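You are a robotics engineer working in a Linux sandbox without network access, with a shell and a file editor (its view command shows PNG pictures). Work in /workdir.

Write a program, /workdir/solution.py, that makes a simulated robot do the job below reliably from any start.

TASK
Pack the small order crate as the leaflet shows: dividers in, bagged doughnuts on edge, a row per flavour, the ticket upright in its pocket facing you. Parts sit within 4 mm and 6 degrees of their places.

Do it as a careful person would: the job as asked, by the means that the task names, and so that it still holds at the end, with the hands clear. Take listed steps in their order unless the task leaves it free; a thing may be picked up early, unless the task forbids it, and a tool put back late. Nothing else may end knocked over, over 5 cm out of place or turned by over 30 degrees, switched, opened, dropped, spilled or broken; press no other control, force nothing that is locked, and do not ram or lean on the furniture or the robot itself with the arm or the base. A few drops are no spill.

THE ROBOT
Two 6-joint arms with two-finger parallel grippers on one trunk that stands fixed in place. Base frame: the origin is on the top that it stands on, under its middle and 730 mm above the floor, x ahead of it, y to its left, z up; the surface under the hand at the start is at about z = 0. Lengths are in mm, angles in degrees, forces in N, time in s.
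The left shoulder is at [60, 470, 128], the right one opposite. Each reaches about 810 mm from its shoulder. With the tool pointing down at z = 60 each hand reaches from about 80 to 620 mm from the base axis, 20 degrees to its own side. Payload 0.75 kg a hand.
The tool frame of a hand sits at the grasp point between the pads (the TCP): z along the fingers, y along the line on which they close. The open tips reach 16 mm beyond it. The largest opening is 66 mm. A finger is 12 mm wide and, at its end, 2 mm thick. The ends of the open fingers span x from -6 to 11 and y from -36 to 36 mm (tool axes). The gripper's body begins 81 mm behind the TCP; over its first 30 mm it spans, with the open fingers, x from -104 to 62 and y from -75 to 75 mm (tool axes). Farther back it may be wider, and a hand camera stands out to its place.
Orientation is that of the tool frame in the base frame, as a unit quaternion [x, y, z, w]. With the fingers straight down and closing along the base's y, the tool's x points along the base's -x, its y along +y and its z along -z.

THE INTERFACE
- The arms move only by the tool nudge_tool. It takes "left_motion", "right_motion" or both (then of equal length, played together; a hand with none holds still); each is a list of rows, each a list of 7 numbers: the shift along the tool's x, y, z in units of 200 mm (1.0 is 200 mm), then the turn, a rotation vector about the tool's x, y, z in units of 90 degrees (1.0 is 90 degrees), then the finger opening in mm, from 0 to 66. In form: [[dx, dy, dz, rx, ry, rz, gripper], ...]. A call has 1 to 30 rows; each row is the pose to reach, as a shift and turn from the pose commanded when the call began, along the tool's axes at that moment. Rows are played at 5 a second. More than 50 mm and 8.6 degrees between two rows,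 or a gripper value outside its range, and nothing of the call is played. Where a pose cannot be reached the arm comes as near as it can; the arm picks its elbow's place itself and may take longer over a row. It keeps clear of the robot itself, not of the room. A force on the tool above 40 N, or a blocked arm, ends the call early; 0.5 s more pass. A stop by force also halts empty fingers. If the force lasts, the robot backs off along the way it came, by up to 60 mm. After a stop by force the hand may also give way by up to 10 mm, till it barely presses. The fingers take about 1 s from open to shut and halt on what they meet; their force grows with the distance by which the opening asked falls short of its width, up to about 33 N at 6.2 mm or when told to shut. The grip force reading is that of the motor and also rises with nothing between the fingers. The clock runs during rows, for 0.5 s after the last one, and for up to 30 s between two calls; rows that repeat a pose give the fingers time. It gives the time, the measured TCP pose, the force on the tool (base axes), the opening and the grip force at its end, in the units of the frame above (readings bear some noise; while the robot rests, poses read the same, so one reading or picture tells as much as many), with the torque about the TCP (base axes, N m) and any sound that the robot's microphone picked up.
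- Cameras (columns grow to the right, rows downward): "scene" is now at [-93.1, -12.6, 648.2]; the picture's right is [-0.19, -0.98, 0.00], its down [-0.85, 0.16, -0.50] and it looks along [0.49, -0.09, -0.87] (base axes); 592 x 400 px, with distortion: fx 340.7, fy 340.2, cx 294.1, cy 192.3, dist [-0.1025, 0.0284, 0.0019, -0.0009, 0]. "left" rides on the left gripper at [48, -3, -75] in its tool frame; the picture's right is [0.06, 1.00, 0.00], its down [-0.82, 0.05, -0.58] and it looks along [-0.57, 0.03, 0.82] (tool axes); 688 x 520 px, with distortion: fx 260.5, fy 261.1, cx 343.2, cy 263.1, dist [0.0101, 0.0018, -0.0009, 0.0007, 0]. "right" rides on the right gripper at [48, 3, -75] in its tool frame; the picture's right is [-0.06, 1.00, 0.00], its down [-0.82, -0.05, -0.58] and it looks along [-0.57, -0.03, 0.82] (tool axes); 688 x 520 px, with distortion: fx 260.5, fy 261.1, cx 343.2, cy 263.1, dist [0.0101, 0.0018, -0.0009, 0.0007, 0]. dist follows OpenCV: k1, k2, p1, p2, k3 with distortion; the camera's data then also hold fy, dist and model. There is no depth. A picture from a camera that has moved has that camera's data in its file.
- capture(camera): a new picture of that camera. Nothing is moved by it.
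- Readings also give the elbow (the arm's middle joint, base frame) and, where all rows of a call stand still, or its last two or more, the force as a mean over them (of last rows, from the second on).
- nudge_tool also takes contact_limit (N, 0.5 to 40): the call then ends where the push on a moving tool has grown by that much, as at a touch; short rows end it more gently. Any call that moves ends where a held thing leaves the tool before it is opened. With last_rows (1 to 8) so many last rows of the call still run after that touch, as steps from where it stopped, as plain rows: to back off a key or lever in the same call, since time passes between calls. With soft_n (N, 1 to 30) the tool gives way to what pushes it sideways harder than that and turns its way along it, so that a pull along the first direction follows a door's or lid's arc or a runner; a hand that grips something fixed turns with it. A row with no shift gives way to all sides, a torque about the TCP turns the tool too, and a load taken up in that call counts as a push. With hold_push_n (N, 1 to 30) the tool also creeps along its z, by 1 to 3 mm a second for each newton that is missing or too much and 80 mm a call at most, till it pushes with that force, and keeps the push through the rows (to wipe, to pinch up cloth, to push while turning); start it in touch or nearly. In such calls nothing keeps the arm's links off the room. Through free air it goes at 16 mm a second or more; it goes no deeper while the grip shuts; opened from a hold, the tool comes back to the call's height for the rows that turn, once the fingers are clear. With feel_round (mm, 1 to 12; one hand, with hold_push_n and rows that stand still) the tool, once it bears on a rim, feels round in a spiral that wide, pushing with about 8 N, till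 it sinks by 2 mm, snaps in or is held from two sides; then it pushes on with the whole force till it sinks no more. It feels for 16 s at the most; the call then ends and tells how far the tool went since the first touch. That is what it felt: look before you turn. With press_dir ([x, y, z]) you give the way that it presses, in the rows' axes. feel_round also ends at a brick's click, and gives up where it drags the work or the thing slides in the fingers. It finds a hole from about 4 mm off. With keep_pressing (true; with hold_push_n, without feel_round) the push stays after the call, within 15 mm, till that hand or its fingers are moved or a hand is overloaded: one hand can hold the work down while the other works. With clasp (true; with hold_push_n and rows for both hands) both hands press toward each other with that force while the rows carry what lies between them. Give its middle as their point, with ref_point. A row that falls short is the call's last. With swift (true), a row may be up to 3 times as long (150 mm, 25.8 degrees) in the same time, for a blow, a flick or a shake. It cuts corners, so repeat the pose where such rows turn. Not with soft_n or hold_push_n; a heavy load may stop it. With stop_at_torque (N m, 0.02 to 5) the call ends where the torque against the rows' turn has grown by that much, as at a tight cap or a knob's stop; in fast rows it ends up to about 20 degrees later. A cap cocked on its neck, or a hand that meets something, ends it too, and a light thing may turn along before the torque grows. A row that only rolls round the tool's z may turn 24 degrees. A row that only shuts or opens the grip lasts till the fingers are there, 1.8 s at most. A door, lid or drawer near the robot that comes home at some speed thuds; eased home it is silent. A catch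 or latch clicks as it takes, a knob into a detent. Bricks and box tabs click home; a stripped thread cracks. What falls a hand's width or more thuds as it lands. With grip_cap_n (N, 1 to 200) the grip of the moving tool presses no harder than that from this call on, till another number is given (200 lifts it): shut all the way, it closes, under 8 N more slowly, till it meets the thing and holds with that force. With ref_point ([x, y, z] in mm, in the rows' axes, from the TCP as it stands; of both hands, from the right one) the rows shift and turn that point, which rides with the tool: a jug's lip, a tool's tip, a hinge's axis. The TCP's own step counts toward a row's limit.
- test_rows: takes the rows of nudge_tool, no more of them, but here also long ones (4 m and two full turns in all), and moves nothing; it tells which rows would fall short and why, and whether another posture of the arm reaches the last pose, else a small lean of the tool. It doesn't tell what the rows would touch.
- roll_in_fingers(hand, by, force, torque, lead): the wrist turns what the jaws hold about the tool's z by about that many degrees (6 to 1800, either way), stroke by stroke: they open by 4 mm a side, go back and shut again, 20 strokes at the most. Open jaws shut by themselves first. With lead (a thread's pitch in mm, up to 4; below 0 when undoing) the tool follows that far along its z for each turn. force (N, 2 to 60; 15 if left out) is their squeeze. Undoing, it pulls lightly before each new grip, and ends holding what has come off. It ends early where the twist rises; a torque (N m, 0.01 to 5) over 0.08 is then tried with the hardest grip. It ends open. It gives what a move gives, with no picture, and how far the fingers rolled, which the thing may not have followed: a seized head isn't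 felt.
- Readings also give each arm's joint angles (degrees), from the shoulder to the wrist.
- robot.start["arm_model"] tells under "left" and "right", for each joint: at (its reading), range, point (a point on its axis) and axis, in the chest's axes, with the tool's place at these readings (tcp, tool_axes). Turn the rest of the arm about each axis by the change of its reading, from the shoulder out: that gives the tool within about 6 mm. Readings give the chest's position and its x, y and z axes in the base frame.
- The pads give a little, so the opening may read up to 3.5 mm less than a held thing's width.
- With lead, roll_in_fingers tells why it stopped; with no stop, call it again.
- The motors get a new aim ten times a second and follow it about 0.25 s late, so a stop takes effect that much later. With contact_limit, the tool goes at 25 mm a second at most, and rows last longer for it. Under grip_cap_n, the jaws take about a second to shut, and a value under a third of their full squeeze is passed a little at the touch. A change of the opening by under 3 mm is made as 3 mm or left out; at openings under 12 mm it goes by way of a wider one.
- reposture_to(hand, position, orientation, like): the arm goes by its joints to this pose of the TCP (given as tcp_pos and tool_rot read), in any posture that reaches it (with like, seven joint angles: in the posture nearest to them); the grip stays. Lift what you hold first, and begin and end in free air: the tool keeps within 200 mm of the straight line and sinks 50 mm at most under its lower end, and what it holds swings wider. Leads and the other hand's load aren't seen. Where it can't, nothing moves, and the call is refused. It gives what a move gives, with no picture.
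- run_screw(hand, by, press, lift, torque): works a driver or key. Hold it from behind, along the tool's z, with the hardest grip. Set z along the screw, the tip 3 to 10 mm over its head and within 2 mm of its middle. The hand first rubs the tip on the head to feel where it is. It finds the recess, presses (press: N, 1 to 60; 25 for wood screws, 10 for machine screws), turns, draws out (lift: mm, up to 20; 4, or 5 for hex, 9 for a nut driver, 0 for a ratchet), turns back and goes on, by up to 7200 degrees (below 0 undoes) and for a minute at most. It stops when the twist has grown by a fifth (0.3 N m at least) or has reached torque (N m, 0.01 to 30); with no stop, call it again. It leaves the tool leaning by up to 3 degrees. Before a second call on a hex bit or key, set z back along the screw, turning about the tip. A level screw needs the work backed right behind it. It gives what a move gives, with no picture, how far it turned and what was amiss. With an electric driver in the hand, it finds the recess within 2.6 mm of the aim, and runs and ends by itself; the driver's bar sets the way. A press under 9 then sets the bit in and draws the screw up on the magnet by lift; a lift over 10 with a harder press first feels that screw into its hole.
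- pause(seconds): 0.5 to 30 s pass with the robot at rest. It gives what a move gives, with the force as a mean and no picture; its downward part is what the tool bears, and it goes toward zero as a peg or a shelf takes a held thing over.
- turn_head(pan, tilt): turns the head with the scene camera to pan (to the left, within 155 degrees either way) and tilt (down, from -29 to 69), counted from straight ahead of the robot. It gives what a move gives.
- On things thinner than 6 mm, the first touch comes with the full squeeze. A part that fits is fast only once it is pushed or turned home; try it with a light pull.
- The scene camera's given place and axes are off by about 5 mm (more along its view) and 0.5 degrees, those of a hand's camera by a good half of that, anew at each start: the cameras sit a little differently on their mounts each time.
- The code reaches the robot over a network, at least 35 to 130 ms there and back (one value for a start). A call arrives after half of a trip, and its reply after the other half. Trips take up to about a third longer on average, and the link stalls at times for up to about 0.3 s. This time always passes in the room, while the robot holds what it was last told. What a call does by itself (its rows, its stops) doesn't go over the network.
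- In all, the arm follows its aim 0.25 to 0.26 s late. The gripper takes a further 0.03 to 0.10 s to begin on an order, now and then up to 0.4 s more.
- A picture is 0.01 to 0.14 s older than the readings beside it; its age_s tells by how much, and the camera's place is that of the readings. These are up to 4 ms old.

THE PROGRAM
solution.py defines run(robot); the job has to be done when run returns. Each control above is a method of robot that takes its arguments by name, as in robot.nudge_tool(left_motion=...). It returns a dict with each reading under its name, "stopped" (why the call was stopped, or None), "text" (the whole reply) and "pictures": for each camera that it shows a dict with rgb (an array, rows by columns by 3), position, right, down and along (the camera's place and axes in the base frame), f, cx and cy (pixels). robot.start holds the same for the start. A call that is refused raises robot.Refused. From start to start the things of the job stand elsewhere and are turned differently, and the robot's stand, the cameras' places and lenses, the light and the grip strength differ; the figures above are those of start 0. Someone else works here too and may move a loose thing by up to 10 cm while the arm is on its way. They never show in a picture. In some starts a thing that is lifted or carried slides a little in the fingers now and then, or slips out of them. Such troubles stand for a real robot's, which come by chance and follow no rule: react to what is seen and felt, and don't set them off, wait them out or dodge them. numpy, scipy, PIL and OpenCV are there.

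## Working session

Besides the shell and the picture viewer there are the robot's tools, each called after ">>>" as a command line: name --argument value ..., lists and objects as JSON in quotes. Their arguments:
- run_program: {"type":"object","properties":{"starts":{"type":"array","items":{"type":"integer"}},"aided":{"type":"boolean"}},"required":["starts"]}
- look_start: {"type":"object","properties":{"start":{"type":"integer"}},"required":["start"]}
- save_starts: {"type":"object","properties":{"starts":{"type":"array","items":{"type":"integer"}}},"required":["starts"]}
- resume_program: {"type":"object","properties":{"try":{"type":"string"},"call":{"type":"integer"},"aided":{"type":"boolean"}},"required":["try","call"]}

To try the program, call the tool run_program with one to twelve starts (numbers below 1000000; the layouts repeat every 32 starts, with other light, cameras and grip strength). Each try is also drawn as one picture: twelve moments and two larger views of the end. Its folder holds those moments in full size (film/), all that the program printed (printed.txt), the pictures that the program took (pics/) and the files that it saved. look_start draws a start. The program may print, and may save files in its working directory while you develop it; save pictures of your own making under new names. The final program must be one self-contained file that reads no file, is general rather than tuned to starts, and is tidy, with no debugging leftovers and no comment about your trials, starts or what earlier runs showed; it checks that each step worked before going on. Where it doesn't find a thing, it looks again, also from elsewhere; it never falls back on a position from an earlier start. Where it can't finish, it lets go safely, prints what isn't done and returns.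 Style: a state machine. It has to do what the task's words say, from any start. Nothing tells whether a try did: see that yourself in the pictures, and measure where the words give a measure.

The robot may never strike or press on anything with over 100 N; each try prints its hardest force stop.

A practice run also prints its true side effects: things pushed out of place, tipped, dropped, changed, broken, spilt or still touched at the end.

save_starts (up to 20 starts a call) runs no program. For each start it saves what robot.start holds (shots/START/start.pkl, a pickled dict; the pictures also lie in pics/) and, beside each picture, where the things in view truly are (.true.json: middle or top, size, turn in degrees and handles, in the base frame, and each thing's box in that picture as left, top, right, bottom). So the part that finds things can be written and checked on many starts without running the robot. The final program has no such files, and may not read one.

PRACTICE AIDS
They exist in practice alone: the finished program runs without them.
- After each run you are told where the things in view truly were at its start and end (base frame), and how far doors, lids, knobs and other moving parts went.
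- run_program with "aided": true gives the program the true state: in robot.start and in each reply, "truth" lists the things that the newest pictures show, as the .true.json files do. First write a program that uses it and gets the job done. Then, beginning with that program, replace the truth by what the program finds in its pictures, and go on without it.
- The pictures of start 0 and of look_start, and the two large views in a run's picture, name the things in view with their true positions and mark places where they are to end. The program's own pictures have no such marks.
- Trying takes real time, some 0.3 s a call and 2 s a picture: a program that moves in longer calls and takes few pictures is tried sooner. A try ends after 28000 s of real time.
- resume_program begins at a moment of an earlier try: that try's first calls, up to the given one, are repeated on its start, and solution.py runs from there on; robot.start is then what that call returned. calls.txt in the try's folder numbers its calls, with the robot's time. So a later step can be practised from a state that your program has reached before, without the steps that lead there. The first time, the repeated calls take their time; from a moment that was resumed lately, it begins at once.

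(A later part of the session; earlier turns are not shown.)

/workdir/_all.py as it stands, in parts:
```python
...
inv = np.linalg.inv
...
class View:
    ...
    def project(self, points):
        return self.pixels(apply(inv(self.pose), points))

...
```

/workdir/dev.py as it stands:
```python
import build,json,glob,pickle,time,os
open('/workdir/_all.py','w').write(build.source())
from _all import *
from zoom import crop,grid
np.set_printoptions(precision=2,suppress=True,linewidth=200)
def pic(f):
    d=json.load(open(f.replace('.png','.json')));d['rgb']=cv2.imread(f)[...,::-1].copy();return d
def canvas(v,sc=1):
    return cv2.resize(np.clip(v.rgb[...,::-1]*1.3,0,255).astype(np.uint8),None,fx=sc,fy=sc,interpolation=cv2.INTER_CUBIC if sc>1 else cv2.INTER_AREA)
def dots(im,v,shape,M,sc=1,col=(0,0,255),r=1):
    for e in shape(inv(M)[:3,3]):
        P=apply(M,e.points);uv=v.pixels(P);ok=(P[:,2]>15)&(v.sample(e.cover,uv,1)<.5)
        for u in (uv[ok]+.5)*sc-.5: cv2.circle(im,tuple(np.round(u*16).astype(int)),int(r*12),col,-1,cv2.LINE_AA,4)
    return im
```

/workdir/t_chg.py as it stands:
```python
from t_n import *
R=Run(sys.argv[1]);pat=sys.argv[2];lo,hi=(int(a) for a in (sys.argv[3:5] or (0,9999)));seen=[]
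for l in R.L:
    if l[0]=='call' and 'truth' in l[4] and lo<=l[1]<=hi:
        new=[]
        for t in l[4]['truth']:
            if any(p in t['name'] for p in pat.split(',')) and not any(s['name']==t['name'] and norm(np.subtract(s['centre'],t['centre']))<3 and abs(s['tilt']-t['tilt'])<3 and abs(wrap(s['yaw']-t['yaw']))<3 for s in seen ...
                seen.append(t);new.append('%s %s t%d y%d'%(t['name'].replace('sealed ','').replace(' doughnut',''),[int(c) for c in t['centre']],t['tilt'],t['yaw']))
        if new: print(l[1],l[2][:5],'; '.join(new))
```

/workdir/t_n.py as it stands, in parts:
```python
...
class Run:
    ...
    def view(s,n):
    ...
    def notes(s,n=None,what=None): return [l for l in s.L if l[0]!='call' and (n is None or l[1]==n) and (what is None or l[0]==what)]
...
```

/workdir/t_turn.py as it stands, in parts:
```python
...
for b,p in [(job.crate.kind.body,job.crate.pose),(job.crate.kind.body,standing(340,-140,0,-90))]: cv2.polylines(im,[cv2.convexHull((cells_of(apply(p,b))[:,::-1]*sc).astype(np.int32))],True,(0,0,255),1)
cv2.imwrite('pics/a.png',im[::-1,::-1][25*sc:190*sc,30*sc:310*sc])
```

>>> run_program --starts '[196,185,220,143,122,233]' --aided true

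```text
start 196: the program ran to its end; ended at 1128 s after 462 calls; force stops 0; side effects: none; picture: runs/054_start196/film.png
truly, at the start (base frame, mm): small order crate middle [369.0, -141.0, 37.0], turned 174.0 degrees; sealed strawberry doughnut middle [108.0, -65.0, 36.0], turned 22.0 degrees; sealed strawberry doughnut middle [499.0, 102.0, 36.0], turned -117.0 degrees; sealed strawberry doughnut middle [354.0, -331.0, 40.0], turned -79.0 degrees; sealed chocolate doughnut middle [156.0, 40.0, 36.0], turned 176.0 degrees; sealed chocolate doughnut middle [160.0, -174.0, 36.0], turned 63.0 degrees; sealed chocolate doughnut middle [133.0, -313.0, 36.0], turned 98.0 degrees; sealed pineapple doughnut middle [358.0, 266.0, 36.0], turned 71.0 degrees; sealed pineapple doughnut middle [298.0, -342.0, 40.0], turned -79.0 degrees; sealed pineapple doughnut middle [370.0, -414.0, 40.0], turned -79.0 degrees; crate divider middle [243.0, -545.0, 46.0], turned -64.0 degrees; crate divider middle [260.0, -581.0, 46.0], turned -64.0 degrees; order ticket middle [275.0, 261.0, 39.0], turned -98.0 degrees; pump barrel middle [448.0, 480.0, 38.0], turned -90.0 degrees; piston middle [448.0, 400.0, 62.0], turned -90.0 degrees; barrel cap middle [363.0, 480.0, 8.0], turned -90.0 degrees
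truly, at the end (base frame, mm): small order crate middle [312.0, -145.0, 37.0], turned -95.0 degrees; sealed strawberry doughnut middle [108.0, -65.0, 36.0], turned 22.0 degrees; sealed strawberry doughnut middle [499.0, 102.0, 36.0], turned -117.0 degrees; sealed strawberry doughnut middle [354.0, -331.0, 40.0], turned -79.0 degrees; sealed chocolate doughnut middle [156.0, 40.0, 36.0], turned 176.0 degrees; sealed chocolate doughnut middle [160.0, -174.0, 36.0], turned 63.0 degrees; sealed chocolate doughnut middle [133.0, -313.0, 36.0], turned 98.0 degrees; sealed pineapple doughnut middle [358.0, 266.0, 36.0], turned 71.0 degrees; sealed pineapple doughnut middle [298.0, -342.0, 40.0], turned -79.0 degrees; sealed pineapple doughnut middle [370.0, -414.0, 40.0], turned -79.0 degrees; crate divider middle [305.0, -186.0, 42.0], turned -95.0 degrees; crate divider middle [313.0, -103.0, 42.0], turned -95.0 degrees; order ticket middle [395.0, -156.0, 47.0], turned -98.0 degrees; leaflet middle [617.0, -170.0, 133.0], turned -90.0 degrees; sealed blueberry doughnut middle [327.0, 36.0, 40.0], turned -90.0 degrees; ribbed steel tray middle [362.0, -373.0, 8.0], turned -79.0 degrees
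[163] TROUBLE grasp: the fingers missed the ticket
[186] TROUBLE grasp: the fingers missed the ticket
[209] TROUBLE grasp: the fingers missed the ticket
[274] TROUBLE grasp: the fingers missed the ticket
[339] TROUBLE grasp: the fingers missed the ticket
[401] TROUBLE grasp: the fingers missed the ticket
[462] TROUBLE grasp: the fingers missed the ticket
^^^^^^^^^^^^^^^^
SystemError: dev limit

1.2/0 0.7/0 34.4/3
cpu 235

start 185: the program ran to its end; ended at 292 s after 129 calls; force stops 0; side effects: none; picture: runs/054_start185/film.png
truly, at the start (base frame, mm): small order crate middle [316.0, -61.0, 37.0], turned -90.0 degrees; sealed strawberry doughnut middle [138.0, 279.0, 36.0], turned -26.0 degrees; sealed strawberry doughnut middle [271.0, 206.0, 40.0], turned 91.0 degrees; sealed strawberry doughnut middle [353.0, -278.0, 40.0], turned -93.0 degrees; sealed chocolate doughnut middle [137.0, 161.0, 36.0], turned -174.0 degrees; sealed chocolate doughnut middle [462.0, 142.0, 36.0], turned -108.0 degrees; sealed chocolate doughnut middle [114.0, -195.0, 36.0], turned 54.0 degrees; sealed pineapple doughnut middle [499.0, 258.0, 36.0], turned -94.0 degrees; sealed pineapple doughnut middle [296.0, -275.0, 40.0], turned -93.0 degrees; sealed pineapple doughnut middle [348.0, -362.0, 40.0], turned -93.0 degrees; crate divider middle [327.0, -468.0, 46.0], turned -70.0 degrees; crate divider middle [340.0, -505.0, 46.0], turned -70.0 degrees; order ticket middle [328.0, 352.0, 39.0], turned -87.0 degrees; sealed blueberry doughnut middle [328.0, 135.0, 40.0], turned -90.0 degrees; ribbed steel tray middle [328.0, 177.0, 8.0], turned -90.0 degrees; sealed blueberry doughnut middle [405.0, -365.0, 40.0], turned -93.0 degrees
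truly, at the end (base frame, mm): small order crate middle [315.0, -53.0, 37.0], turned -89.0 degrees; sealed strawberry doughnut middle [138.0, 279.0, 36.0], turned -26.0 degrees; sealed strawberry doughnut middle [271.0, 206.0, 40.0], turned 91.0 degrees; sealed strawberry doughnut middle [353.0, -278.0, 40.0], turned -93.0 degrees; sealed chocolate doughnut middle [137.0, 161.0, 36.0], turned -174.0 degrees; sealed chocolate doughnut middle [462.0, 142.0, 36.0], turned -108.0 degrees; sealed chocolate doughnut middle [114.0, -195.0, 36.0], turned 54.0 degrees; sealed pineapple doughnut middle [499.0, 258.0, 36.0], turned -94.0 degrees; sealed pineapple doughnut middle [296.0, -275.0, 40.0], turned -93.0 degrees; sealed pineapple doughnut middle [348.0, -362.0, 40.0], turned -93.0 degrees; crate divider middle [313.0, -95.0, 42.0], turned -89.0 degrees; crate divider middle [312.0, -12.0, 42.0], turned -89.0 degrees; order ticket middle [410.0, -52.0, 79.0], turned -90.0 degrees; piston middle [448.0, 500.0, 62.0], turned -90.0 degrees; sealed blueberry doughnut middle [405.0, -365.0, 40.0], turned -93.0 degrees; pump barrel middle [448.0, 580.0, 38.0], turned -90.0 degrees
The crate is packed.
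1.5/0 1.1/0 1.0/1
cpu 58

start 220: the program ran to its end; ended at 285 s after 148 calls; force stops 0; side effects: none; picture: runs/054_start220/film.png
truly, at the start (base frame, mm): small order crate middle [359.0, -281.0, 37.0], turned -89.0 degrees; sealed strawberry doughnut middle [109.0, 97.0, 36.0], turned -39.0 degrees; sealed strawberry doughnut middle [129.0, -22.0, 36.0], turned 117.0 degrees; sealed strawberry doughnut middle [352.0, -480.0, 40.0], turned -85.0 degrees; sealed chocolate doughnut middle [226.0, 225.0, 36.0], turned 147.0 degrees; sealed chocolate doughnut middle [379.0, 130.0, 36.0], turned 7.0 degrees; sealed chocolate doughnut middle [163.0, -593.0, 36.0], turned -61.0 degrees; sealed pineapple doughnut middle [121.0, -211.0, 36.0], turned -97.0 degrees; sealed pineapple doughnut middle [227.0, -763.0, 36.0], turned 151.0 degrees; sealed pineapple doughnut middle [102.0, -335.0, 36.0], turned -16.0 degrees; crate divider middle [328.0, -652.0, 46.0], turned -90.0 degrees; crate divider middle [328.0, -692.0, 46.0], turned -90.0 degrees; order ticket middle [298.0, 132.0, 39.0], turned -90.0 degrees; pump barrel middle [448.0, 380.0, 38.0], turned -90.0 degrees; barrel cap middle [363.0, 380.0, 8.0], turned -90.0 degrees; filler base middle [328.0, 565.0, 31.0], turned -90.0 degrees
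truly, at the end (base frame, mm): small order crate middle [360.0, -286.0, 37.0], turned -90.0 degrees; sealed strawberry doughnut middle [109.0, 97.0, 36.0], turned -39.0 degrees; sealed strawberry doughnut middle [129.0, -22.0, 36.0], turned 117.0 degrees; sealed strawberry doughnut middle [352.0, -480.0, 40.0], turned -85.0 degrees; sealed chocolate doughnut middle [226.0, 225.0, 36.0], turned 147.0 degrees; sealed chocolate doughnut middle [379.0, 130.0, 36.0], turned 7.0 degrees; sealed chocolate doughnut middle [163.0, -593.0, 36.0], turned -61.0 degrees; sealed pineapple doughnut middle [121.0, -211.0, 36.0], turned -97.0 degrees; sealed pineapple doughnut middle [227.0, -763.0, 36.0], turned 151.0 degrees; sealed pineapple doughnut middle [102.0, -335.0, 36.0], turned -16.0 degrees; crate divider middle [357.0, -327.0, 42.0], turned -90.0 degrees; crate divider middle [357.0, -244.0, 42.0], turned -90.0 degrees; order ticket middle [454.0, -286.0, 79.0], turned -89.0 degrees; sealed blueberry doughnut middle [416.0, -558.0, 40.0], turned -85.0 degrees; pump barrel middle [448.0, 380.0, 38.0], turned -90.0 degrees; filler base middle [328.0, 565.0, 31.0], turned -90.0 degrees
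The crate is packed.
1.0/0 1.0/0 1.8/1
cpu 59

start 143: the program ran to its end; ended at 287 s after 130 calls; force stops 0; side effects: none; picture: runs/054_start143/film.png
truly, at the start (base frame, mm): small order crate middle [332.0, -70.0, 37.0], turned -90.0 degrees; sealed strawberry doughnut middle [152.0, -96.0, 36.0], turned 151.0 degrees; sealed strawberry doughnut middle [420.0, 307.0, 36.0], turned 47.0 degrees; sealed strawberry doughnut middle [235.0, -266.0, 40.0], turned -95.0 degrees; sealed chocolate doughnut middle [157.0, 141.0, 36.0], turned 49.0 degrees; sealed chocolate doughnut middle [151.0, 347.0, 36.0], turned -92.0 degrees; sealed chocolate doughnut middle [400.0, -308.0, 36.0], turned -176.0 degrees; sealed pineapple doughnut middle [174.0, 248.0, 36.0], turned 94.0 degrees; sealed pineapple doughnut middle [168.0, -327.0, 40.0], turned 89.0 degrees; sealed pineapple doughnut middle [475.0, -97.0, 36.0], turned 90.0 degrees; crate divider middle [348.0, -447.0, 46.0], turned -99.0 degrees; crate divider middle [342.0, -487.0, 46.0], turned -99.0 degrees; order ticket middle [314.0, 365.0, 39.0], turned -80.0 degrees; sealed blueberry doughnut middle [328.0, 135.0, 40.0], turned -90.0 degrees; divider holder middle [345.0, -467.0, 13.0], turned -99.0 degrees; sealed blueberry doughnut middle [284.0, -355.0, 40.0], turned -95.0 degrees
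truly, at the end (base frame, mm): small order crate middle [333.0, -72.0, 37.0], turned -91.0 degrees; sealed strawberry doughnut middle [152.0, -96.0, 36.0], turned 151.0 degrees; sealed strawberry doughnut middle [420.0, 307.0, 36.0], turned 47.0 degrees; sealed strawberry doughnut middle [235.0, -266.0, 40.0], turned -95.0 degrees; sealed chocolate doughnut middle [157.0, 141.0, 36.0], turned 49.0 degrees; sealed chocolate doughnut middle [151.0, 347.0, 36.0], turned -92.0 degrees; sealed chocolate doughnut middle [400.0, -308.0, 36.0], turned -176.0 degrees; sealed pineapple doughnut middle [174.0, 248.0, 36.0], turned 94.0 degrees; sealed pineapple doughnut middle [168.0, -327.0, 40.0], turned 89.0 degrees; sealed pineapple doughnut middle [475.0, -97.0, 36.0], turned 90.0 degrees; crate divider middle [330.0, -114.0, 42.0], turned -91.0 degrees; crate divider middle [330.0, -31.0, 42.0], turned -91.0 degrees; order ticket middle [428.0, -73.0, 79.0], turned -91.0 degrees; piston middle [448.0, 500.0, 62.0], turned -90.0 degrees; pump barrel middle [448.0, 580.0, 38.0], turned -90.0 degrees; return spring middle [378.0, 500.0, 15.0], turned -90.0 degrees
The crate is packed.
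0.9/0 1.5/0 1.0/0
cpu 61

start 122: the program ran to its end; ended at 314 s after 157 calls; force stops 0; side effects: none; picture: runs/054_start122/film.png
truly, at the start (base frame, mm): small order crate middle [335.0, -72.0, 37.0], turned -88.0 degrees; sealed strawberry doughnut middle [134.0, -71.0, 36.0], turned 97.0 degrees; sealed strawberry doughnut middle [482.0, 189.0, 36.0], turned -7.0 degrees; sealed strawberry doughnut middle [455.0, -262.0, 36.0], turned -78.0 degrees; sealed chocolate doughnut middle [118.0, 145.0, 36.0], turned 171.0 degrees; sealed chocolate doughnut middle [385.0, 135.0, 40.0], turned -90.0 degrees; sealed chocolate doughnut middle [168.0, -312.0, 36.0], turned 154.0 degrees; sealed pineapple doughnut middle [413.0, 407.0, 36.0], turned -124.0 degrees; sealed pineapple doughnut middle [157.0, -186.0, 36.0], turned 69.0 degrees; sealed pineapple doughnut middle [411.0, -572.0, 36.0], turned -155.0 degrees; crate divider middle [360.0, -455.0, 46.0], turned -86.0 degrees; crate divider middle [363.0, -495.0, 46.0], turned -86.0 degrees; order ticket middle [210.0, 354.0, 39.0], turned -87.0 degrees; sealed blueberry doughnut middle [328.0, 135.0, 40.0], turned -90.0 degrees; ribbed steel tray middle [328.0, 177.0, 8.0], turned -90.0 degrees; sealed blueberry doughnut middle [403.0, -360.0, 40.0], turned -85.0 degrees
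truly, at the end (base frame, mm): small order crate middle [339.0, -77.0, 37.0], turned -89.0 degrees; sealed strawberry doughnut middle [134.0, -71.0, 36.0], turned 97.0 degrees; sealed strawberry doughnut middle [482.0, 189.0, 36.0], turned -7.0 degrees; sealed strawberry doughnut middle [455.0, -262.0, 36.0], turned -78.0 degrees; sealed chocolate doughnut middle [118.0, 145.0, 36.0], turned 171.0 degrees; sealed chocolate doughnut middle [385.0, 135.0, 40.0], turned -90.0 degrees; sealed chocolate doughnut middle [168.0, -312.0, 36.0], turned 154.0 degrees; sealed pineapple doughnut middle [413.0, 407.0, 36.0], turned -124.0 degrees; sealed pineapple doughnut middle [157.0, -186.0, 36.0], turned 69.0 degrees; sealed pineapple doughnut middle [411.0, -572.0, 36.0], turned -155.0 degrees; crate divider middle [337.0, -118.0, 42.0], turned -89.0 degrees; crate divider middle [336.0, -35.0, 42.0], turned -89.0 degrees; order ticket middle [435.0, -75.0, 79.0], turned -89.0 degrees; piston middle [448.0, 500.0, 62.0], turned -90.0 degrees; sealed blueberry doughnut middle [403.0, -360.0, 40.0], turned -85.0 degrees; pump barrel middle [448.0, 580.0, 38.0], turned -90.0 degrees
The crate is packed.
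1.5/0 1.2/0 0.4/1
cpu 60

start 233: the program ran to its end; ended at 407 s after 198 calls; force stops 0; side effects: none; picture: runs/054_start233/film.png
truly, at the start (base frame, mm): small order crate middle [237.0, -128.0, 37.0], turned 162.0 degrees; sealed strawberry doughnut middle [383.0, 338.0, 36.0], turned -26.0 degrees; sealed strawberry doughnut middle [514.0, 158.0, 36.0], turned 62.0 degrees; sealed strawberry doughnut middle [450.0, -199.0, 36.0], turned 123.0 degrees; sealed chocolate doughnut middle [147.0, 74.0, 36.0], turned 126.0 degrees; sealed chocolate doughnut middle [455.0, -85.0, 36.0], turned -50.0 degrees; sealed chocolate doughnut middle [157.0, -355.0, 36.0], turned 140.0 degrees; sealed pineapple doughnut middle [183.0, 342.0, 36.0], turned -147.0 degrees; sealed pineapple doughnut middle [463.0, -294.0, 36.0], turned 39.0 degrees; sealed pineapple doughnut middle [373.0, -631.0, 36.0], turned -132.0 degrees; crate divider middle [367.0, -505.0, 46.0], turned -78.0 degrees; crate divider middle [375.0, -544.0, 46.0], turned -78.0 degrees; order ticket middle [292.0, 281.0, 39.0], turned -87.0 degrees; piston middle [448.0, 450.0, 62.0], turned -90.0 degrees; sealed blueberry doughnut middle [385.0, -409.0, 40.0], turned -90.0 degrees; pump barrel middle [448.0, 530.0, 38.0], turned -90.0 degrees
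truly, at the end (base frame, mm): small order crate middle [212.0, -124.0, 37.0], turned -91.0 degrees; sealed strawberry doughnut middle [383.0, 338.0, 36.0], turned -26.0 degrees; sealed strawberry doughnut middle [514.0, 158.0, 36.0], turned 62.0 degrees; sealed strawberry doughnut middle [450.0, -199.0, 36.0], turned 123.0 degrees; sealed chocolate doughnut middle [147.0, 74.0, 36.0], turned 126.0 degrees; sealed chocolate doughnut middle [455.0, -85.0, 36.0], turned -50.0 degrees; sealed chocolate doughnut middle [157.0, -355.0, 36.0], turned 140.0 degrees; sealed pineapple doughnut middle [183.0, 342.0, 36.0], turned -147.0 degrees; sealed pineapple doughnut middle [463.0, -294.0, 36.0], turned 39.0 degrees; sealed pineapple doughnut middle [373.0, -631.0, 36.0], turned -132.0 degrees; crate divider middle [208.0, -166.0, 42.0], turned -91.0 degrees; crate divider middle [209.0, -83.0, 42.0], turned -91.0 degrees; order ticket middle [307.0, -125.0, 79.0], turned -91.0 degrees; piston middle [448.0, 450.0, 62.0], turned -90.0 degrees; sealed blueberry doughnut middle [385.0, -409.0, 40.0], turned -90.0 degrees; pump barrel middle [448.0, 530.0, 38.0], turned -90.0 degrees
The crate is packed.
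0.9/0 0.9/0 1.0/0
cpu 71
```

```bash
cd /workdir && for s in 196 185 220 143 122 233; do echo == $s; awk '/SWUNG/{f=1} f' runs/054_start$s/notes.txt | grep  "SWUNG\|held\|entered\|seated\|check\|misfit\|TROUB" | grep -v "seated False \[.*\] w 99" | sed 's/ slid .* true-err/ E/; s/ w [0-9.]*$//' | cut -c1-110 | head -$([ $s = 196 ] && echo 34 || echo 50) | awk '/entered True/{next} /held/{print $1,$2,$3,"E",$(NF-5),$(NF-4),$(NF-3),$(NF-2),$(NF-1),$NF; next} {print $1,$2,$3,$4,$5,$6,$7}' | tr '\n' '|' ; echo; done
```

```text
== 196
SWUNG divider -4 2   |[65] held 0.51 E [-2.7 0.4 -1.7 0.3] tilt 4|[74] held 0.52 E -0.4 1. 0. ] tilt 2|[77] seated True [ 2. 1.2 3.4|[82] check the left divider 0.86 score|[94] held 0.75 E 6.5 -3. 0. -0.2] tilt 0|SWUNG divider 16 0   |[101] held 0.56 E 9.2 -0.7 11.3 -0.2] tilt 15|[108] held 0.67 E 1.4 0.3 -2.2 -0.1] tilt 1|[109] seated True [-0.4 -0.1 -0.9 0.1|[114] check the right divider 0.67 score|[126] held 0.88 E [-0.2 -6.1 0. 0.1] tilt 1|SWUNG ticket 9 8   |[133] held 0.97 E [-5.3 -0.9 6.5 0.3] tilt 10|[144] held 0.91 E [-4.4 13.4 0.3 2.3] tilt 1|[145] seated True [ 1.3 -0.5 -1.8|[150] check the ticket 0.58 score 0.58|[163] TROUBLE grasp: the fingers missed the|[186] TROUBLE grasp: the fingers missed the|[209] TROUBLE grasp: the fingers missed the|[274] TROUBLE grasp: the fingers missed the|[339] TROUBLE grasp: the fingers missed the|[401] TROUBLE grasp: the fingers missed the|[462] TROUBLE grasp: the fingers missed the|note(job, "TROUBLE", None, f"{state}: {trouble}")  |
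== 185
SWUNG divider -5 3   |[43] held 0.47 E [-3. -1.7 -2.2 0.4] tilt 5|[50] held 0.55 E 0.4 -0.1 3. -0.2] tilt 0|[53] seated True [ 2.5 0.6 3.2|[58] check the left divider 0.81 score|[70] held 0.74 E 0.3 -1.2 0. -0.7] tilt 0|SWUNG divider 14 0   |[77] held 0.57 E 7.9 -0.2 9.7 -0.7] tilt 15|[84] held 0.58 E 0.2 -0.9 -4.1 -0.2] tilt 1|[85] seated True [-0.5 0.4 -0.6 0.1|[90] check the right divider 0.73 score|[102] held 0.88 E [-0.2 2.1 0. 0.1] tilt 0|SWUNG ticket 7 3   |[109] held 0.96 E [-1.7 0.9 0.7 -0.4] tilt 7|[116] held 0.79 E 1.8 1.2 0.1 -1.1] tilt 4|[118] seated True [ 1.4 -1. -5.6|[123] check the ticket 0.81 score 0.81|[128] misfit [-7.1 -0.3 -0. 0. 0.|[128] check the left divider 0.48 score|[128] misfit [ 1.2 0.4 -0.1 0.3|[128] check the right divider 0.85 score|[128] misfit [-0.1 -1.5 0.6 0.1 0.1|[128] check the ticket 0.76 score 0.76|
== 220
SWUNG divider -4 2   |[44] held 0.74 E -0.7 22.7 0. ] tilt 12|[53] held 0.44 E 2.1 0.3 3.8 -0.3] tilt 5|[58] seated False [-0.5 2.4 42. 0.3|[63] held 0.73 E [1. 1.9 3.2 0.6] tilt 4|[67] check the left divider 0.78 score|[79] held 0.55 E [-6.4 0.2 0. -0.4] tilt 0|SWUNG divider 16 0   |[85] held 0.76 E 7.5 0.5 11.2 -0.1] tilt 16|[94] held 0.40 E [-0.4 0.7 -0.6 0.2] tilt 1|[95] seated True [ 1.2 0.3 1.4|[100] check the right divider 0.90 score|[111] held 0.84 E 5.8 0. -0. ] tilt 0|SWUNG ticket 1 4   |[117] held 0.96 E [-1.2 0.1 2.6 0.4] tilt 1|[124] held 0.82 E [-1.3 1.8 5.8 1.2] tilt 1|[124] entered False [-2.2 0. 17.4 -0.1|[124] seated False [-2.2 0. 17.4 -0.1|[130] held 0.95 E -0.3 11. -0. ] tilt 5|[137] held 0.90 E 2.6 1.3 -0. ] tilt 3|[138] seated True [-1.2 0.3 -0.9 -0.|[143] check the ticket 0.71 score 0.71|[147] misfit [ 1.3 -0.6 -0. 0.|[147] check the left divider 0.49 score|[147] misfit [ 1.2 0.3 0. -0.1|[147] check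 the right divider 0.60 score|[147] misfit [ 0.6 -1.2 -0.1 0.2|[147] check the ticket 0.60 score 0.60|
== 143
SWUNG divider -4 2   |[43] held 0.64 E [-1.7 -0.5 -2.9 -0.4] tilt 3|[50] held 0.72 E 0.8 0.4 1.2 -0.1] tilt 1|[52] seated True [ 2.4 0.5 1.6|[57] check the left divider 0.82 score|[68] held 0.91 E 4.6 -1.4 0. -0.1] tilt 0|SWUNG divider 16 0   |[74] held 0.49 E [12.1 -0.9 13.8 0.1] tilt 21|[81] held 0.15 E 0.1 0.4 -0.1 -0.2] tilt 1|[82] seated True [ 1.4 0.2 1.4|[87] check the right divider 0.86 score|[99] held 0.80 E 0.4 0.7 0. -0.4] tilt 0|SWUNG ticket 9 8   |[106] held 0.89 E [-4.1 0.3 8.2 0.1] tilt 8|[113] held 0.65 E [1.6 1. 7.7 0.1] tilt 7|[116] seated False [ 1.8 1.3 11.9|[120] held 0.53 E [3.6 2.1 5.8 0.2] tilt 6|[124] check the ticket 0.88 score 0.88|[129] misfit [ 0.9 -0.8 -0. 0.|[129] check the left divider 0.48 score|[129] misfit [ 1.2 0.5 -0.1 0.3|[129] check the right divider 0.89 score|[129] misfit [-0.9 -0.4 0.3 1. 0.3|[129] check the ticket 0.65 score 0.65|
== 122
SWUNG divider -5 3   |[43] held 0.52 E -0.6 -0.6 1. ] tilt 5|[52] held 0.46 E 0.3 0.7 3.3 -0.2] tilt 2|[57] seated False [-0.6 -0.9 16.7 -0.1|[62] held 0.50 E -0.3 2.3 -0. ] tilt 2|[66] check the left divider 0.68 score|[77] held 0.48 E [-6. -1.6 0. -0.7] tilt 1|SWUNG divider 14 0   |[83] held 0.62 E 8.3 0.5 9.9 -0.4] tilt 14|[90] held 0.72 E 0.2 -0.3 -2.1 -0.2] tilt 0|[91] seated True [ 0.1 0.3 -1.2|[96] check the right divider 0.55 score|[108] held 0.58 E 1.6 0. -0. ] tilt 0|SWUNG ticket 9 1   |[115] held 0.95 E [-4.2 0.3 1.8 0.1] tilt 10|[125] entered False [ 1.7 2.4 30.8|[125] seated False [ 1.7 2.4 30.8|[131] held 0.94 E 0.6 0.8 1.7 -0.1] tilt 5|[140] held 0.59 E 4.6 1.7 0.7 -1.2] tilt 5|[143] seated False [ 2.1 2. 6.3|[147] held 0.53 E 2.5 0.6 0. ] tilt 5|[151] check the ticket 0.71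 score 0.71|[156] misfit [-7.1 -0.7 -0. 0. 0.|[156] check the left divider 0.48 score|[156] misfit [ 0.4 0.8 -0.1 0.4|[156] check the right divider 0.77 score|[156] misfit [-0.1 -0.1 1.3 0.3 0.1|[156] check the ticket 0.58 score 0.58|
== 233
SWUNG divider -4 2   |[69] held 0.57 E [-0.8 -1.1 -2.2 0.2] tilt 4|[76] held 0.62 E -0.1 1.8 0. ] tilt 2|[81] seated True [ 0.9 -0.5 3.2|[87] check the left divider 0.90 score|[99] held 0.75 E 1.7 -1.9 0. 0.3] tilt 0|SWUNG divider 16 0   |[106] held 0.55 E -1. 11.1 0. ] tilt 15|[113] held 0.64 E 0.6 0.6 -3.2 0.3] tilt 1|[114] seated True [ 0.2 -0.1 0.1|[119] check the right divider 0.78 score|[132] held 0.65 E [-1.1 -5.1 -0. 0.7] tilt 0|SWUNG ticket 9 8   |[139] held 0.95 E [-5.6 0.3 6.9 0.3] tilt 10|[146] held 0.96 E 0.6 0.8 -1. ] tilt 7|[149] seated False [ 2.4 -0.3 10.|[153] held 0.90 E 5.2 1.5 3.4 -0.2] tilt 6|[157] check the ticket 0.84 score 0.84|[162] misfit [ 1.1 -0.8 -0. 0.|[162] check the left divider 0.48 score|[162] misfit [ 1.3 -0.1 -0.1 0.|[162] check the right divider 0.39 score|[162] misfit [-2.8 -1.2 4.8 -0.3 -6.3|[162] check the ticket 0.54 score 0.54|[174] held 0.85 E 0.7 -0.5 -2.4 -0.2] tilt 6|[180] held 0.89 E 1.5 -0.8 -3.4 0.2] tilt 0|[187] held 0.59 E 0.3 -0.6 0. ] tilt 1|[188] seated True [-0.1 -0.2 -0.4 -0.1|[193] check the ticket 0.81 score 0.81|[197] misfit [ 1.4 -0.7 -0. 0.|[197] check the left divider 0.48 score|[197] misfit [ 1.3 -0.1 -0.1 0.|[197] check the right divider 0.36 score|[197] misfit [-1. -0.7 -0. 0.5 -0.9|[197] check the ticket 0.83 score 0.83|
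```

```bash
cd /workdir && export OMP_NUM_THREADS=1 OPENBLAS_NUM_THREADS=1; cat > t_hd.py <<'E'
from t_n import *
ims=[]
for d in sorted(glob.glob('runs/054*')):
    R=Run(d[5:])
    H=[l for l in R.notes(what='head') if l[7]==sys.argv[1]][:2]
    for l in H:
        v=R.view(l[1]);P=l[6]@inv(l[8]);c=v.project(P[:3,3]).astype(int);w=int(sys.argv[2])
        im=np.clip(np.pad(v.rgb,((w,w),(w,w),(0,0)))[c[1]:c[1]+2*w,c[0]:c[0]+2*w],0,255).astype(np.uint8)[...,::-1]
        im=cv2.resize(im,(330,330),interpolation=cv2.INTER_CUBIC).copy();cv2.putText(im,d[-3:]+' '+str(l[1]),(5,20),0,.6,(0,255,255),2);ims.append(im)
while len(ims)%4: ims.append(ims[0]*0)
cv2.imwrite('pics/a.png',np.vstack([np.hstack(ims[k:k+4]) for k in range(0,len(ims),4)]))
E
python t_hd.py ticket 55
```

```text
(no output)
```

View /workdir/pics/a.png

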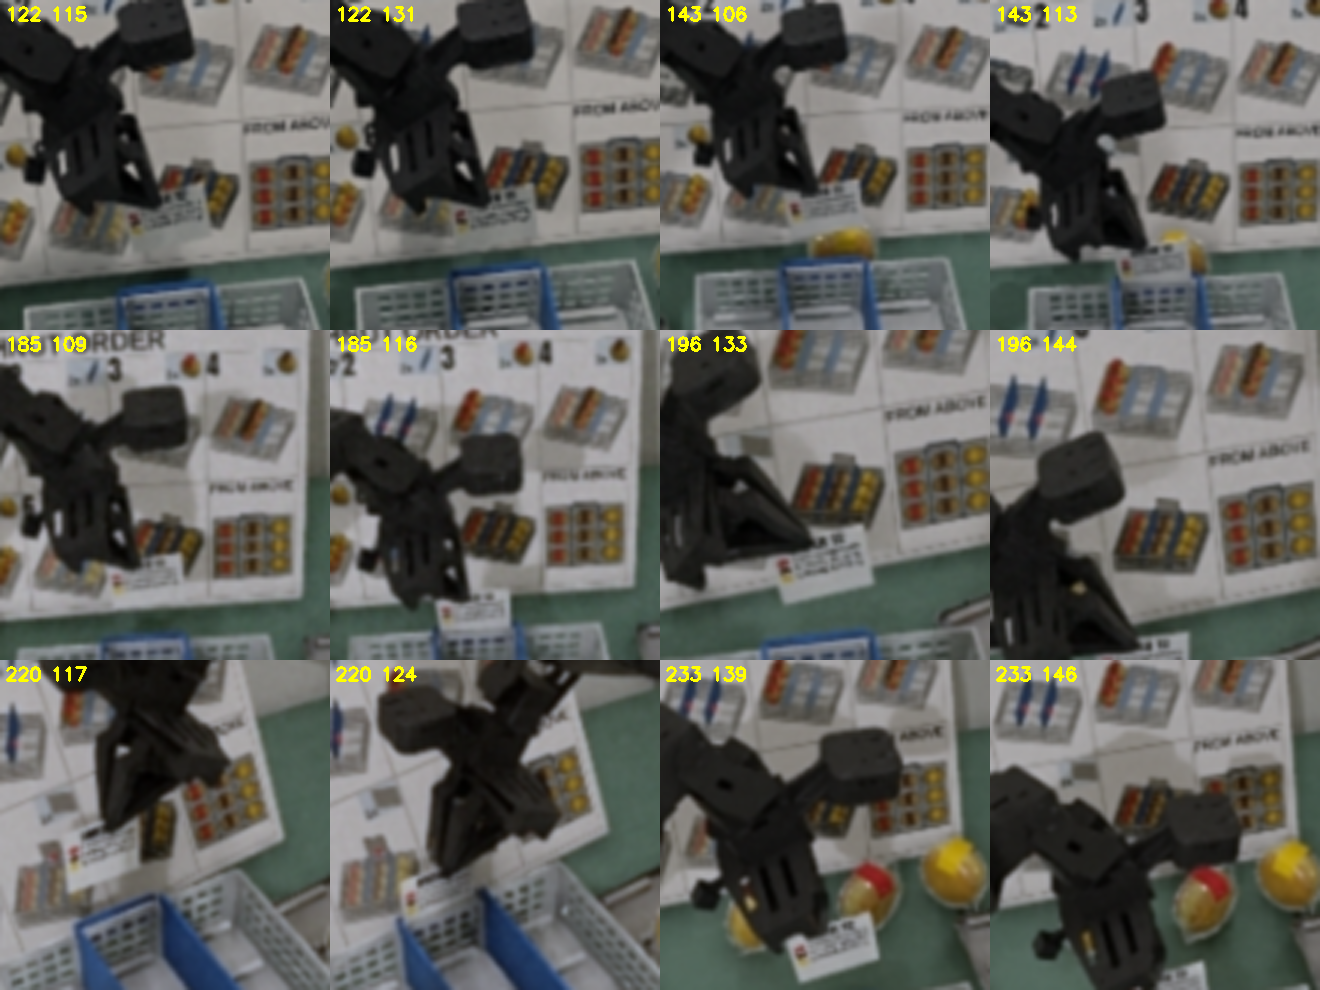

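```bash
cd /workdir && export OMP_NUM_THREADS=1 OPENBLAS_NUM_THREADS=1; awk '/plan ticket/{f=1} f' runs/054_start196/notes.txt | head -24 | cut -c1-170; python t_chg.py 054_start196 ticket,"order crate" 100 165; python t_n.py 054_start196 131 142 150 159 2>&1 | tail -1
```

```text
[114] plan ticket [281.2 264.8] left lean 55 True grasp rest 1 cost 2.5 the ticket true-err [-4.7  5.6  0.   0.5] tilt 0
[117] part 0.67 score 0.55 [ 0.3 -5.6  0.   0.   0.   0.4] true-err [-4.3  0.   0.   0.9] tilt 0
[120] part 0.67 score 0.60 [ 0.9 -0.7  0.   0.   0.  -0.1] true-err [-3.4 -0.7  0.   0.8] tilt 0
[125] grasp 0.7
[126] held 0.88 [-0.2 -0.3  0.1] slid -0.2 [ 0.1 -0.5  0. ] true-err [-0.2 -6.1  0.   0.1] tilt 1
SWUNG ticket 9 8
[131] crate left 0.70 [ 0.7  1.1 -0.4  0.2 -0.1  0.1]
[133] held 0.97 [ 3.8 -6.  -8.2] slid +15.7 [ 3.8 -6.  -8.2] true-err [-5.3 -0.9  6.5  0.3] tilt 10
[140] hover [-11.3 -14.2 -63.9  -6.2   5.8   0. ]
[144] held 0.91 [ 7.9 -0.4  1. ] slid +9.1 [ 7.9 -0.4  1. ] true-err [-4.4 13.4  0.3  2.3] tilt 1
[144] feet [-14.6 -15.7]
[144] entered True [ 8.7  0.5  9.8 -0.2  0.9  0.3] w 0.7
[145] seated True [ 1.3 -0.5 -1.8 -0.4 -0.1  0.1] w 0.7
[150] crate left 0.36 [-1.5  0.1 -0.4 -0.   0.1  0.4]
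[150] crate left 0.71 [-2.5 14.  -0.4  0.1 -0.1  2.2]
[150] check the ticket 0.58 score 0.58 [ 0.3 -6.9  0.2] true-err [-4.3 12.1 31.9  3. ] tilt 0
[150] plan ticket [ 404.7 -148.4] right lean 0 True grasp rest 1 cost 0.0 the ticket true-err [-8.8  8.6 31.9  3.4] tilt 0
[155] part 0.55 score 0.55 [ 1.2  3.1 -0.  -0.  -0.  -0.6] true-err [-7.8 11.8 31.9  2.9] tilt 0
[158] part 0.68 score 0.68 [ 0.7  0.1 -0.   0.   0.   0.7] true-err [-7.2 11.9 31.9  3.5] tilt 0
[163] grasp 0.0
[163] TROUBLE grasp: the fingers missed the ticket
[176] crate scene 0.56 [-0.  -0.4  0.8  0.1 -0.  -0.4]
[176] map suspects [array([ 250.5, -542.3]), array([259.8, 255.5]), array([ 581.2, -360.4]), array([229.3, 393.4]), array([ 587.9, -251.9])] trays [array([332. ,  82.7]),
      ticket [ 407.8 -150.6] true-err [-7.2 11.9 31.9  3.5] tilt 0 
100 turn_ small order crate [300, -144, 37] t0 y-97; order ticket [275, 261, 39] t0 y-98
116 nudge ticket holder [275, 261, 12] t0 y-98
127 nudge order ticket [274, 260, 75] t1 y-98
128 nudge order ticket [274, 261, 135] t1 y-98
129 nudge order ticket [434, -115, 149] t7 y-97
130 nudge order ticket [409, -164, 134] t10 y-97
135 nudge small order crate [300, -139, 37] t0 y-94; order ticket [371, -142, 51] t9 y-98
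136 nudge order ticket [378, -142, 44] t9 y-97
137 nudge order ticket [373, -141, 67] t8 y-98
138 nudge order ticket [382, -142, 56] t7 y-97
139 nudge order ticket [373, -140, 62] t9 y-98
140 nudge order ticket [381, -143, 47] t8 y-97
141 nudge small order crate [312, -146, 37] t0 y-95; order ticket [394, -158, 89] t1 y-97
145 nudge order ticket [395, -151, 78] t2 y-97
147 nudge order ticket [395, -156, 47] t0 y-98
KeyError: 159
```

```bash
cd /workdir && cat parts/p2_kinematics.py; grep -n "within_limits" parts/*.py
```

```text
# ---------------------------------------------------------------------------- the arms' geometry

SIDES = ("left", "right")
SHOULDERS = {"left": np.array([60.0, 470, 128]), "right": np.array([60.0, -470, 128])}
UPPER_ARM, FOREARM, HAND = np.array([59.55, 0, 300]), 300.0, 199.7
JOINT_LOW = np.array([-135, -99, 20, -170, 12, -170])
JOINT_HIGH = np.array([135, 66, 172, 170, 122, 170])
DOWN = turn(1, 180)


def links(side, joints):
    """The frames of the shoulder, the elbow, the wrist and the tool."""
    shoulder = frame(SHOULDERS[side]) @ turn(2, joints[0]) @ turn(1, joints[1])
    elbow = shoulder @ frame(UPPER_ARM) @ turn(1, joints[2])
    wrist = elbow @ shift(z=FOREARM) @ turn(2, joints[3]) @ turn(1, joints[4])
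    return shoulder, elbow, wrist, wrist @ turn(2, joints[5]) @ shift(z=HAND)


def tool_at(side, joints):
    return links(side, joints)[-1]


def joints_at(side, tool):
    """The elbow-up posture for a pose of the tool; the arm is stretched where that is too far."""
    wrist = tool[:3, 3] - HAND * tool[:3, 2] - SHOULDERS[side]
    upper, kink = norm(UPPER_ARM), np.arctan2(UPPER_ARM[0], UPPER_ARM[2])
    bend = np.arccos(np.clip((wrist @ wrist - upper ** 2 - FOREARM ** 2) / (2 * upper * FOREARM), -1, 1))
    lean = np.arctan2(norm(wrist[:2]), wrist[2]) - np.arctan2(FOREARM * np.sin(bend), upper + FOREARM * np.cos(bend))
    waist, shoulder, elbow = np.array([np.arctan2(wrist[1], wrist[0]), lean - kink, bend + kink]) / RAD
    rest = (turn(2, waist) @ turn(1, shoulder + elbow)).T @ tool
    hand = np.arctan2(rest[1, 2], rest[0, 2]), np.arccos(np.clip(rest[2, 2], -1, 1)), np.arctan2(rest[2, 1], -rest[2, 0])
    return np.r_[waist, shoulder, elbow, np.array(hand) / RAD]


def within_limits(joints):
    return bool(((joints > JOINT_LOW) & (joints < JOINT_HIGH)).all())


def reading_of(reply, side):
    return frame(reply[f"{side}_tcp_pos"], Rotation.from_quat(reply[f"{side}_tool_rot"]).as_matrix())


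class Calibration:
    """A Kalman filter over what the readings leave out, and over the crate's place.

    For each arm it holds the error of its foot, of its joints' zeros and of its camera's mount,
    and for the head that of its camera's mount.
    """
    ARM = [1.5, 1.5, 1.5, 0.35, 0.35, 0.1, 1.2, 0.5, 0.7, 3.0, 1.0, 2.5, 2.0, 2.3, 3.3, 0.2, 0.2, 0.2]
    FOOT, ZEROS, MOUNT = slice(0, 6), slice(6, 12), slice(12, 18)
    HEAD, CRATE = slice(36, 42), slice(42, 45)
    UNMODELLED = spread(0.6, 0.6, 0.6, 0.13, 0.13, 0.13)

    def __init__(self, mounts):
        self.mounts = mounts
        self.state = np.zeros(45)
        self.doubt = spread(*self.ARM, *self.ARM, 3.5, 3.5, 7, 0.55, 0.55, 0.5, 1, 1, 1)

    def part(self, side, which):
        return self.state[18 * SIDES.index(side):][which]

    def tool(self, side, joints):
        return moved(self.part(side, self.FOOT)) @ tool_at(side, joints + self.part(side, self.ZEROS))

    def joints(self, side, tool):
        return joints_at(side, inv(moved(self.part(side, self.FOOT))) @ tool) - self.part(side, self.ZEROS)

    def mount(self, side):
        return self.mounts[side] @ moved(self.part(side, self.MOUNT))

    def camera(self, view):
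        if view.camera == "scene":
            return view.stated @ moved(self.state[self.HEAD])
        joints = joints_at(view.camera, view.stated @ inv(self.mounts[view.camera]))
        return self.tool(view.camera, joints) @ self.mount(view.camera)

    def correct(self, view):
        view.pose, view.doubt, _ = self.expect(lambda: self.camera(view), self.UNMODELLED)
        return view

    def crate(self):
        x, y, yaw = self.state[self.CRATE]
        return standing(x, y, 0, yaw)

    def set_crate(self, pose, sigma, sigma_yaw):
        self.state[self.CRATE] = *pose[:2, 3], yaw_of(pose)
        self.doubt[self.CRATE, :] = self.doubt[:, self.CRATE] = 0
        self.loosen_crate(sigma, sigma_yaw)

    def loosen_crate(self, sigma, sigma_yaw):
        self.doubt[self.CRATE, self.CRATE] += spread(sigma, sigma, sigma_yaw)

    def expect(self, model, noise):
        """The pose that `model` gives for the present state, its doubt, and its slopes over the state."""
        pose, slopes = model(), np.zeros((6, len(self.state)))
        for k in range(len(self.state)):
            self.state[k] += 0.01
            slopes[:, k] = between(pose, model()) / 0.01
            self.state[k] -= 0.01
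        return pose, slopes @ self.doubt @ slopes.T + noise, slopes

    def learn(self, expected, seen):
        """Takes in a fit that began from what `expect` gave."""
        pose, doubt, slopes = expected
        gain = self.doubt @ slopes.T @ inv(doubt)
        self.state += gain @ between(pose, seen.pose)
        self.doubt -= gain @ (doubt - seen.doubt) @ gain.T


parts/p2_kinematics.py:35:def within_limits(joints):
parts/p8_job.py:486:        if not all(within_limits(self.calibration.joints(self.plan.side, tool)) for tool in tools) or not self.arm.allows(tools):
```

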